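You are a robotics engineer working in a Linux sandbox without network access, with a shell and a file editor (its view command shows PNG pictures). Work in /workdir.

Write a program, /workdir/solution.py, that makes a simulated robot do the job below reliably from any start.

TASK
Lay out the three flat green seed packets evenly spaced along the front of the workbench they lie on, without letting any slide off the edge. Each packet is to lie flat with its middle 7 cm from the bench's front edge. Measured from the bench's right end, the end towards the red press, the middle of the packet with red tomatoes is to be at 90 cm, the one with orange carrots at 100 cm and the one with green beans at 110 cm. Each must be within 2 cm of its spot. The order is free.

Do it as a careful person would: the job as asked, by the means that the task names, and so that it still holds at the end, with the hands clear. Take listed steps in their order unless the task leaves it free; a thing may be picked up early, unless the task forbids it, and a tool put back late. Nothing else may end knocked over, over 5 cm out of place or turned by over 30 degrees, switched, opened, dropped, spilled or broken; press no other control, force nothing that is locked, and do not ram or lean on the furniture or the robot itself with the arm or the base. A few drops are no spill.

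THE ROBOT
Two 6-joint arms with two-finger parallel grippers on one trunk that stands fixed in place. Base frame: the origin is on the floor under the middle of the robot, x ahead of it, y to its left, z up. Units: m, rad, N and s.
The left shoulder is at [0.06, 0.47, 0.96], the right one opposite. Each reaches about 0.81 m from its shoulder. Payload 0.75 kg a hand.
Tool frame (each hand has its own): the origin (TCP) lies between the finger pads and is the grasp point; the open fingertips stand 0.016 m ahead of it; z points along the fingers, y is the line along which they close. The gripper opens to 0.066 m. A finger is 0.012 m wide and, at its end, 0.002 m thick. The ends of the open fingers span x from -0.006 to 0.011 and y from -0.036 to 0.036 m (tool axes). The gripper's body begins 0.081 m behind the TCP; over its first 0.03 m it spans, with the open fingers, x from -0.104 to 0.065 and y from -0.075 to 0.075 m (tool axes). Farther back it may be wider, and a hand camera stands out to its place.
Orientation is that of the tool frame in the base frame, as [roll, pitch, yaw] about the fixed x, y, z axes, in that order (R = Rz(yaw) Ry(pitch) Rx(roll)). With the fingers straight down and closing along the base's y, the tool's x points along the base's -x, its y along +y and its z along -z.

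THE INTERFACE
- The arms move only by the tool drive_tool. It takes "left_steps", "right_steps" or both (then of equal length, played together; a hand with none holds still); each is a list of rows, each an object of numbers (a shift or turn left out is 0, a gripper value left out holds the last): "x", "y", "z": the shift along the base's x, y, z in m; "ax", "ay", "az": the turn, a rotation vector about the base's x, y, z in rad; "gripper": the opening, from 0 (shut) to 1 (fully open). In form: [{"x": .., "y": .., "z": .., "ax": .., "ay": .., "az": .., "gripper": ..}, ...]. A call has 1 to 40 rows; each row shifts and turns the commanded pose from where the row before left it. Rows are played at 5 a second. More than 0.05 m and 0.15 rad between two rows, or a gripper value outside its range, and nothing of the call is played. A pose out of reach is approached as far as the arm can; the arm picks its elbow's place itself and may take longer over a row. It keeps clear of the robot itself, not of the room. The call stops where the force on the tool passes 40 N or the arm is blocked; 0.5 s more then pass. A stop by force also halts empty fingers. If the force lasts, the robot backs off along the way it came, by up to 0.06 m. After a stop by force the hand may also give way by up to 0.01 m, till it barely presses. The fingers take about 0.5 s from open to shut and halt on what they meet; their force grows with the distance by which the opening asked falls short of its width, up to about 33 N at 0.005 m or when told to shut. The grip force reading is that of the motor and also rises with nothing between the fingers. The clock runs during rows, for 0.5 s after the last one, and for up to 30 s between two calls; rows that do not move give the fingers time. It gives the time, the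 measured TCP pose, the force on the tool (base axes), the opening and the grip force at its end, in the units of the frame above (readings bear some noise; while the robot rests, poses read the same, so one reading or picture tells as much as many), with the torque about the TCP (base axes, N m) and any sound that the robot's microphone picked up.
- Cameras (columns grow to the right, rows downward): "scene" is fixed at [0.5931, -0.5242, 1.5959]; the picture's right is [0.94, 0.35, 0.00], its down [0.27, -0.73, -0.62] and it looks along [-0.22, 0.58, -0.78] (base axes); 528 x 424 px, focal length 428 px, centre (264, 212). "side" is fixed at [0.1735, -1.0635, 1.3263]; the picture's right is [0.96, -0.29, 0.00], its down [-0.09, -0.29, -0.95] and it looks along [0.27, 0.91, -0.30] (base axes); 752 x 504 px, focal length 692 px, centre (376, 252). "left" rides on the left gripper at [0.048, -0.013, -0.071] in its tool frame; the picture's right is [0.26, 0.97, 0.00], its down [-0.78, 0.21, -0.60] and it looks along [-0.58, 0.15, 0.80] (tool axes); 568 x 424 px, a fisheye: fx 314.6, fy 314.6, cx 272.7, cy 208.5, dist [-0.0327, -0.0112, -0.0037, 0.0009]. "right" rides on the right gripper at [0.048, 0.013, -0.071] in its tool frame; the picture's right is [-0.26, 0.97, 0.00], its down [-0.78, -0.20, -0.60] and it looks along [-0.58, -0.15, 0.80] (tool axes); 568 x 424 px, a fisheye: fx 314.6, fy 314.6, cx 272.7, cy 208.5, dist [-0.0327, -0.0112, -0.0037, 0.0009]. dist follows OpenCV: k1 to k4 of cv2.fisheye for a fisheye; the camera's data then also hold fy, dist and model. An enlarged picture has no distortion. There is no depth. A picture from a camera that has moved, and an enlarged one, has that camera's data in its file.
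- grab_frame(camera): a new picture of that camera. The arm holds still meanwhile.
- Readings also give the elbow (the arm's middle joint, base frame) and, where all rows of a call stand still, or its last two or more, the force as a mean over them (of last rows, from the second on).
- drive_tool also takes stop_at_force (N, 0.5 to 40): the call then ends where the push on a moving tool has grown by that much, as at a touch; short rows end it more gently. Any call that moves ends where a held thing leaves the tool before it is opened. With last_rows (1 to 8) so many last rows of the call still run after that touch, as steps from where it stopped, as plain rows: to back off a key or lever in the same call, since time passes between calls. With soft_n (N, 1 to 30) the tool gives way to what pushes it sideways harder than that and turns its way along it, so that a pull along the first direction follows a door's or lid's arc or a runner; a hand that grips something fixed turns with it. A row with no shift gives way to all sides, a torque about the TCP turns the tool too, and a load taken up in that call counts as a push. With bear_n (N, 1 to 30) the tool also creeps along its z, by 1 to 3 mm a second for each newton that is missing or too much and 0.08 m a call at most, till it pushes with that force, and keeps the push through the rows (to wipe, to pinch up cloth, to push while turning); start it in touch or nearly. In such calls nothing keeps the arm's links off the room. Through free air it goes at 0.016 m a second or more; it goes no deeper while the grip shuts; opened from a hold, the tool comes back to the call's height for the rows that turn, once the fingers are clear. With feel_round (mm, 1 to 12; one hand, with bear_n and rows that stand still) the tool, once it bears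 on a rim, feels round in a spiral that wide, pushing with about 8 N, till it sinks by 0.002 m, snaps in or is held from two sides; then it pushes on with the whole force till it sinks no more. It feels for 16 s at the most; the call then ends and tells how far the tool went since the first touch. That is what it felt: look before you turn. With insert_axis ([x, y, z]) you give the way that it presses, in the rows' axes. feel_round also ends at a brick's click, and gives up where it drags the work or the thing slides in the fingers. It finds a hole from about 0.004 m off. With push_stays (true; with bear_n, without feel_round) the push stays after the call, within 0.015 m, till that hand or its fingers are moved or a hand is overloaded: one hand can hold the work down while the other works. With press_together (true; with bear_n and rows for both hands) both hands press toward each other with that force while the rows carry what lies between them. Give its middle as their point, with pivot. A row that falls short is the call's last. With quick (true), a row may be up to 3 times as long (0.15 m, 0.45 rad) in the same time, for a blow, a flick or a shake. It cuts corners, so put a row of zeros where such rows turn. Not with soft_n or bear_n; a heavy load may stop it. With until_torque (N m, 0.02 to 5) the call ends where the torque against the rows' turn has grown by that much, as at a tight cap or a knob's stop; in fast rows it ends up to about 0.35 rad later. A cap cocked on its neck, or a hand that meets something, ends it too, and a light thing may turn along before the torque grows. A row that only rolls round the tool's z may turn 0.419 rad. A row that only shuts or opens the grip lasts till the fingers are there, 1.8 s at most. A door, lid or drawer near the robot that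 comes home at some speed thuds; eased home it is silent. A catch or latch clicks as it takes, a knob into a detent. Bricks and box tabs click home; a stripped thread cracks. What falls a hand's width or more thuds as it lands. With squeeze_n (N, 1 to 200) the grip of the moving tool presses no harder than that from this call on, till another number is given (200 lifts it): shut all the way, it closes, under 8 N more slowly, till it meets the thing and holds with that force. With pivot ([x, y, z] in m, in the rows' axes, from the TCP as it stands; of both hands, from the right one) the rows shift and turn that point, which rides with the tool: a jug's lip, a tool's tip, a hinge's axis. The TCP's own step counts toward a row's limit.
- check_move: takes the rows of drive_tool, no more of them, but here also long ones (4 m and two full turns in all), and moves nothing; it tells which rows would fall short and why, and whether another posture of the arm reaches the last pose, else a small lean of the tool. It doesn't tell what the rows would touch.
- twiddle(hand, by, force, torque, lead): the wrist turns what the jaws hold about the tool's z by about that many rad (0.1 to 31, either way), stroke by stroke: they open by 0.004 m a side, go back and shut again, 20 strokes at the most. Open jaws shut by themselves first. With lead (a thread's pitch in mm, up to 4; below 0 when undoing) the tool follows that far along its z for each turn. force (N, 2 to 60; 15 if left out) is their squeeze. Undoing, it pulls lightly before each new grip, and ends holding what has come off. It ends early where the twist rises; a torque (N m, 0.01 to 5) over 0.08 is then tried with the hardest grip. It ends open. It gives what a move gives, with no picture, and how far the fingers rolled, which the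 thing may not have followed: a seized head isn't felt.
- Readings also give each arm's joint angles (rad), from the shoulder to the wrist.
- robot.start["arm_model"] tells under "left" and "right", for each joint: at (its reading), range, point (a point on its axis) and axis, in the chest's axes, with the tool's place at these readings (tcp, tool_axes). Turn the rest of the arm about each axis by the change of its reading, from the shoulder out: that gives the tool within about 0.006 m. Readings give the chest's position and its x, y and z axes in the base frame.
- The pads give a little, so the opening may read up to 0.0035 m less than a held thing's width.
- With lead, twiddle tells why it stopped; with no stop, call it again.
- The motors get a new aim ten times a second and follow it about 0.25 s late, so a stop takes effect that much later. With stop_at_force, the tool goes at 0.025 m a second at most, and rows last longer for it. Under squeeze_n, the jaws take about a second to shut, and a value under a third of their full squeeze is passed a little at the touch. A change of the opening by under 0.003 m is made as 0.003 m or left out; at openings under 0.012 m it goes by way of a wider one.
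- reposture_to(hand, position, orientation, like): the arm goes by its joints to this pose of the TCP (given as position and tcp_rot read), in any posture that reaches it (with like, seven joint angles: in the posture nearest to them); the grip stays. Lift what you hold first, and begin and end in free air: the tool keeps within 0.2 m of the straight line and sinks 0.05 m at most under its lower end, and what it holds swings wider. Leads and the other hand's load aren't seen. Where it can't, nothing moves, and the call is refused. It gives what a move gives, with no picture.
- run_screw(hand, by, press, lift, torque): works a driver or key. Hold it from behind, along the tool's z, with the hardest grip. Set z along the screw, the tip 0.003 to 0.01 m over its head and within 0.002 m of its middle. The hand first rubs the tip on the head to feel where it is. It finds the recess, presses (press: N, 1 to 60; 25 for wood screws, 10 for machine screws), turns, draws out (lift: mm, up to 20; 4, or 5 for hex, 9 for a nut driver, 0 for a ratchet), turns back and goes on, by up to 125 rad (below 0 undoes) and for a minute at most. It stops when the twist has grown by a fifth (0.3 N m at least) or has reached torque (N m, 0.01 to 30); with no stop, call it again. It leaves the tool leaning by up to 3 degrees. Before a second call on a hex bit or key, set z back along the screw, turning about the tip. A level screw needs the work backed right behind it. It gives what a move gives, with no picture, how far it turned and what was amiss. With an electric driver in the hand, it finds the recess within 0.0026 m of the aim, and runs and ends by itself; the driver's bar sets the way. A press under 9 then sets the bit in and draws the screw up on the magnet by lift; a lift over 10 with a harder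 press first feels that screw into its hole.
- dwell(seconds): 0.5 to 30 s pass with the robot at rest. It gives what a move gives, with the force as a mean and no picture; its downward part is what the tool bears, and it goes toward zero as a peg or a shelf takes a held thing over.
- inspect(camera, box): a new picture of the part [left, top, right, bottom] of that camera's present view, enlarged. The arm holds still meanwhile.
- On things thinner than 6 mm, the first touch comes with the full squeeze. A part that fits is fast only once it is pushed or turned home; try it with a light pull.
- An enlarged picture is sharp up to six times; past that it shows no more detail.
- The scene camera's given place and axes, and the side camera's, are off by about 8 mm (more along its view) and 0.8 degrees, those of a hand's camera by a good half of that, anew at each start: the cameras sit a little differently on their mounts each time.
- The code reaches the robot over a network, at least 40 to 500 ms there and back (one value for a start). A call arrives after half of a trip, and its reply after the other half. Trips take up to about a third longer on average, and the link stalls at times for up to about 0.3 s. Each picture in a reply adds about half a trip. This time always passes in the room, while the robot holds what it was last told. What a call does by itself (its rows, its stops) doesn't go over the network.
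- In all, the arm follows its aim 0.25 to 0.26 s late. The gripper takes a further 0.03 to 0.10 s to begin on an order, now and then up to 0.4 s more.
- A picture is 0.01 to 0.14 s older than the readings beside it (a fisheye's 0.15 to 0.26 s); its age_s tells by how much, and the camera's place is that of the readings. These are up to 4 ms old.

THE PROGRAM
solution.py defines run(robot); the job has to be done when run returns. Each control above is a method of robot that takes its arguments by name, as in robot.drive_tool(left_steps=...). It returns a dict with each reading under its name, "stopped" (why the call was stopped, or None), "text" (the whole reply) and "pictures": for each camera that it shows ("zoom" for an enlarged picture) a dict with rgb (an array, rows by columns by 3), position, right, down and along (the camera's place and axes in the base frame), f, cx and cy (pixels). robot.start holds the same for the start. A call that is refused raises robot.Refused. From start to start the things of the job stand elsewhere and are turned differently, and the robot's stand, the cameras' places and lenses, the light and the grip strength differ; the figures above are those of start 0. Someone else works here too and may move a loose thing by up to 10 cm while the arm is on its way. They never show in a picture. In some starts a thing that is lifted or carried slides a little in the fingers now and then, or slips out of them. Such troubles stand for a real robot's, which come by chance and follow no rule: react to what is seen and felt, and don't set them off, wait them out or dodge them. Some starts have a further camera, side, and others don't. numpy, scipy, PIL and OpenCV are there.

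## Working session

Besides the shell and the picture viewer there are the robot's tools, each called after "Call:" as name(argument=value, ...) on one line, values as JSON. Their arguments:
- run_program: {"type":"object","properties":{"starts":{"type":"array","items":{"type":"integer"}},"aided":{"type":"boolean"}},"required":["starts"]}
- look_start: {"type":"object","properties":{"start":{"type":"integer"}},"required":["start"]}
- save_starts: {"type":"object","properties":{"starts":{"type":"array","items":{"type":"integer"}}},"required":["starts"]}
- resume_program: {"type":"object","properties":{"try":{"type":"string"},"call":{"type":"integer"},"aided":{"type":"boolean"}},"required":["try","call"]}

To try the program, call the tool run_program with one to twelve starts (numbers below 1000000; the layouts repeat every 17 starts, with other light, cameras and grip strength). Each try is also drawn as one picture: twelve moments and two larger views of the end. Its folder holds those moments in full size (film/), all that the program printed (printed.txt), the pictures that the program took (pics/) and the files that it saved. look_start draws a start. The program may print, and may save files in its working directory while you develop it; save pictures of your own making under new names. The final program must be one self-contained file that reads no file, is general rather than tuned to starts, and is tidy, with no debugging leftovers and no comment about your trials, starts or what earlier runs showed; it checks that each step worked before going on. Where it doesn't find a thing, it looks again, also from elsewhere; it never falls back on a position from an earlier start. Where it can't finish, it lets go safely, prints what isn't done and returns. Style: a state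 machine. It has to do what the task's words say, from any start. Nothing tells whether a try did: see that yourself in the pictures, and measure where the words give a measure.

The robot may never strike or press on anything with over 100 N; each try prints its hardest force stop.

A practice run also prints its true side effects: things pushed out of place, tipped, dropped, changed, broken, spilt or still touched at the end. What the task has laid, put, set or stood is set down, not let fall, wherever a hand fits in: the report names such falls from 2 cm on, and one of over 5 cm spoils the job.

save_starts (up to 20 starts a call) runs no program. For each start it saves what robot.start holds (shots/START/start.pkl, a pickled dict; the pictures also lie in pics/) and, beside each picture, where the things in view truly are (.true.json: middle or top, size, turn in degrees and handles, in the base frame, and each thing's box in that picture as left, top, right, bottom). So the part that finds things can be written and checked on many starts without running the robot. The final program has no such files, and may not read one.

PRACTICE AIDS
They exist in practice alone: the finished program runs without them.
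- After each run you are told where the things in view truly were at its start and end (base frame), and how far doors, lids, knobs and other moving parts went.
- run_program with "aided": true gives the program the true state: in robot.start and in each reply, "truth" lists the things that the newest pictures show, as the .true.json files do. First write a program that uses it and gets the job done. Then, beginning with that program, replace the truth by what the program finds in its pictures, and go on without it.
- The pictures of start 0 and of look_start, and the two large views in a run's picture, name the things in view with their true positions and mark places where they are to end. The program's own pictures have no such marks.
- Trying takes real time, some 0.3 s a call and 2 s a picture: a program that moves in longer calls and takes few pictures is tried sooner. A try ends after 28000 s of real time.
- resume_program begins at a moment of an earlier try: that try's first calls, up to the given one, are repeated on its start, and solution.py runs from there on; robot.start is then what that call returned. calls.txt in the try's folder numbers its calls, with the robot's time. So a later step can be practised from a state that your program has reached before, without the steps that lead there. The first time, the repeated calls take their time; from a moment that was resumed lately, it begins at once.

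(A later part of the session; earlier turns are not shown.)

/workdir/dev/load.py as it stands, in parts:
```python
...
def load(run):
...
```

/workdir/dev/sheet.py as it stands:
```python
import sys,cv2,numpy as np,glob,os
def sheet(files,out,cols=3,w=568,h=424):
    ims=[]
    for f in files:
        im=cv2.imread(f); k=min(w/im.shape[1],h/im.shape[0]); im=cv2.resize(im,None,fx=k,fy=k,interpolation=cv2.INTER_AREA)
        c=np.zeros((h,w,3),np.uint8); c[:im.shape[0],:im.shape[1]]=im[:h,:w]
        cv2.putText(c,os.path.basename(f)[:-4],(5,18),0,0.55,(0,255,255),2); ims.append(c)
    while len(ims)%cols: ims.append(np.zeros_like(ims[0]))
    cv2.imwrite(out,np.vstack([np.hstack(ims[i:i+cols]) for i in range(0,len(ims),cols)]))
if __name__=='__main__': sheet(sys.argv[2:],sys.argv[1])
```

```bash
cd /workdir; cmp solution.py runs/020_start272196/solution.py && echo same; for s in 136053 272196; do ls runs/020_start$s/pics/*.png | xargs -n1 basename | tr '\n' ' '; echo; done; python3 - <<'E'
import json,glob,os,sys
sys.path.insert(0,'/workdir/dev')
from sheet import sheet
F=[]
for s,which in (('136053',2),('272196',0)):
    P=[f for f in sorted(glob.glob(f'/workdir/runs/020_start{s}/pics/*.json')) if 'left' in f or 'right' in f]
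    low=[i for i,f in enumerate(P) if json.load(open(f))['position'][2]<1.0]
    print(s,[os.path.basename(P[i]) for i in low])
    hand=P[low[which]].split('_')[-1]
    i=low[which]
    before=[f for f in P[:i] if f.endswith(hand)][-1]; after=[f for f in P[i+1:] if f.endswith(hand)][0]
    F+=[x[:-5]+'.png' for x in (before,P[i],after)]
sheet(F,'/tmp/s.png')
E
```

```text
same
000_left.png 000_right.png 000_scene.png 000_side.png 002_left.png 005_right.png 007_right.png 010_right.png 012_right.png 014_right.png 017_right.png 019_left.png 022_left.png 025_right.png 027_right.png 030_left.png 033_left.png 035_right.png 050_left.png 061_left.png 064_right.png 078_left.png 087_left.png 090_right.png 106_right.png 112_left.png 115_right.png 130_right.png 139_left.png 141_right.png 156_right.png 167_left.png 170_right.png 
000_left.png 000_right.png 000_scene.png 000_side.png 002_left.png 005_right.png 007_right.png 010_right.png 012_right.png 014_right.png 017_right.png 019_left.png 022_left.png 025_right.png 027_right.png 030_left.png 033_left.png 035_right.png 050_left.png 056_left.png 059_right.png 074_left.png 084_left.png 086_right.png 102_right.png 111_left.png 114_right.png 126_right.png 138_left.png 140_right.png 
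136053 ['050_left.json', '078_left.json', '106_right.json', '130_right.json', '156_right.json']
272196 ['050_left.json', '074_left.json', '102_right.json', '126_right.json']
```

View /tmp/s.png

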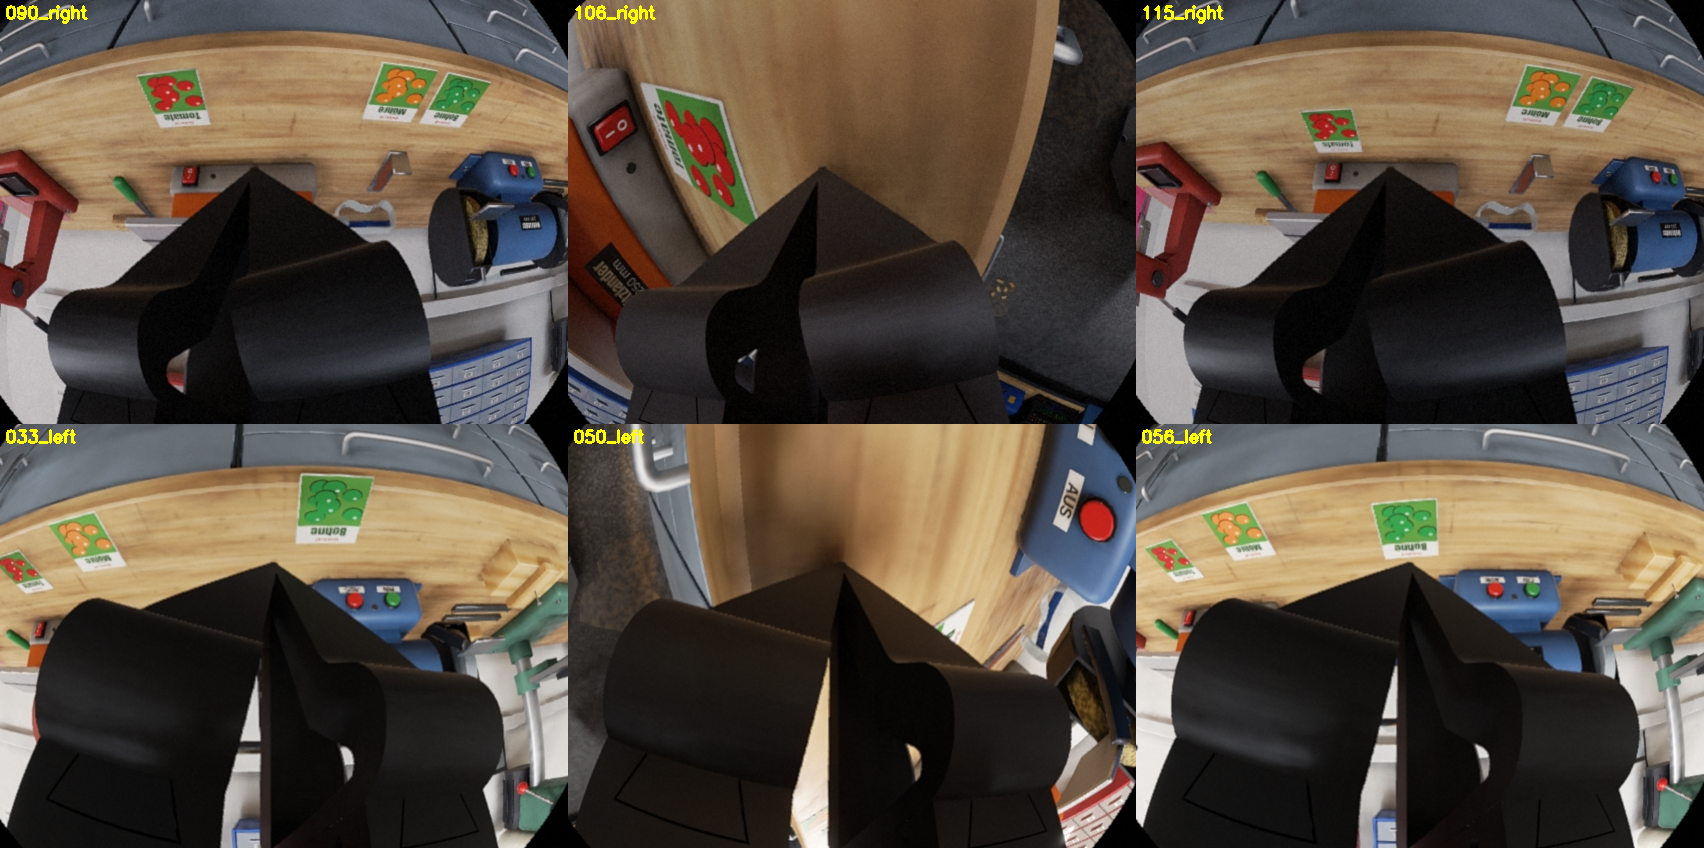

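View /workdir/runs/020_start136053/film.png

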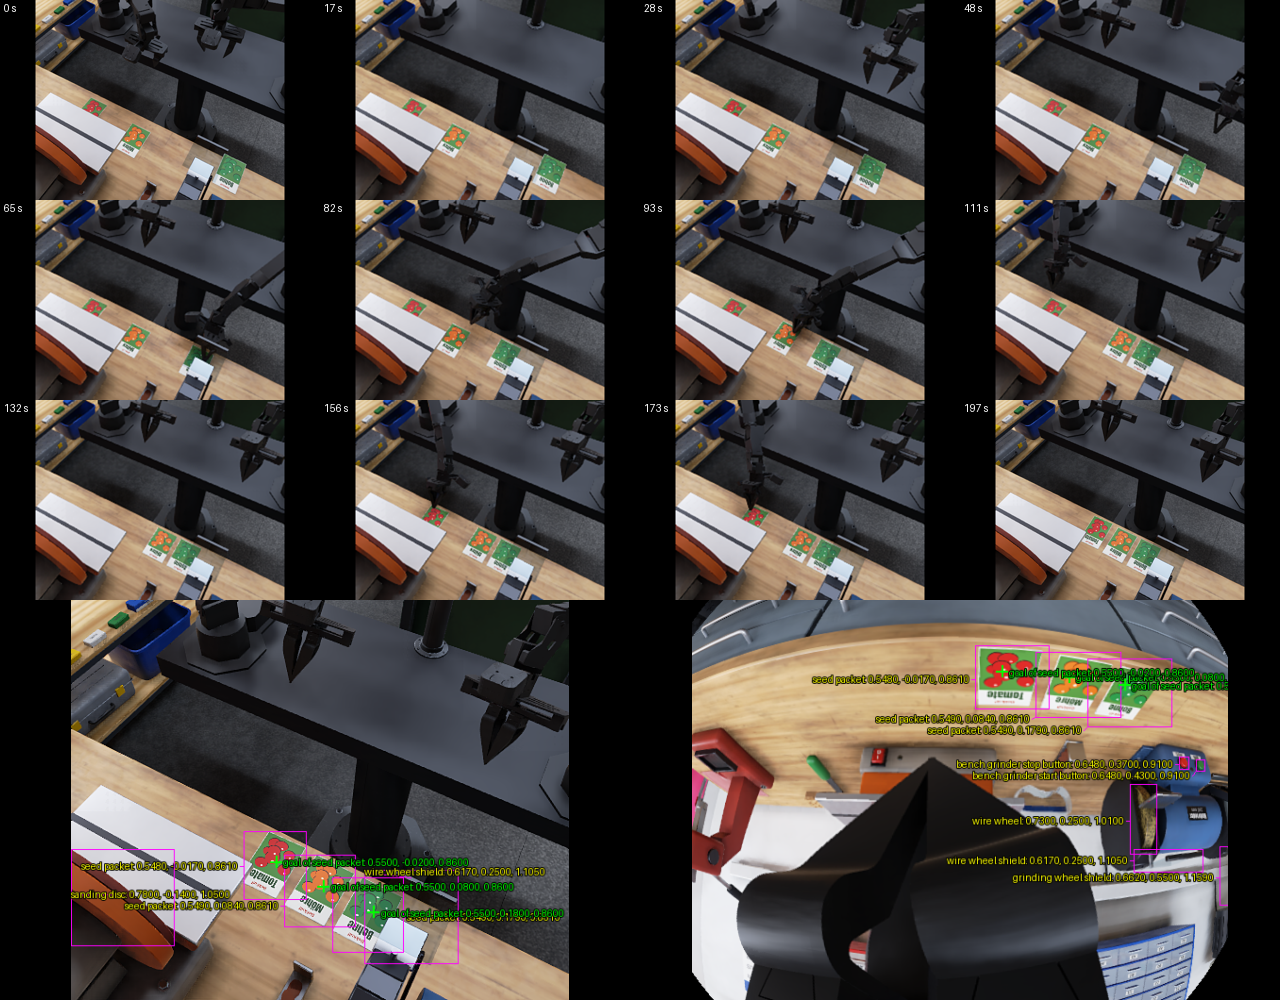

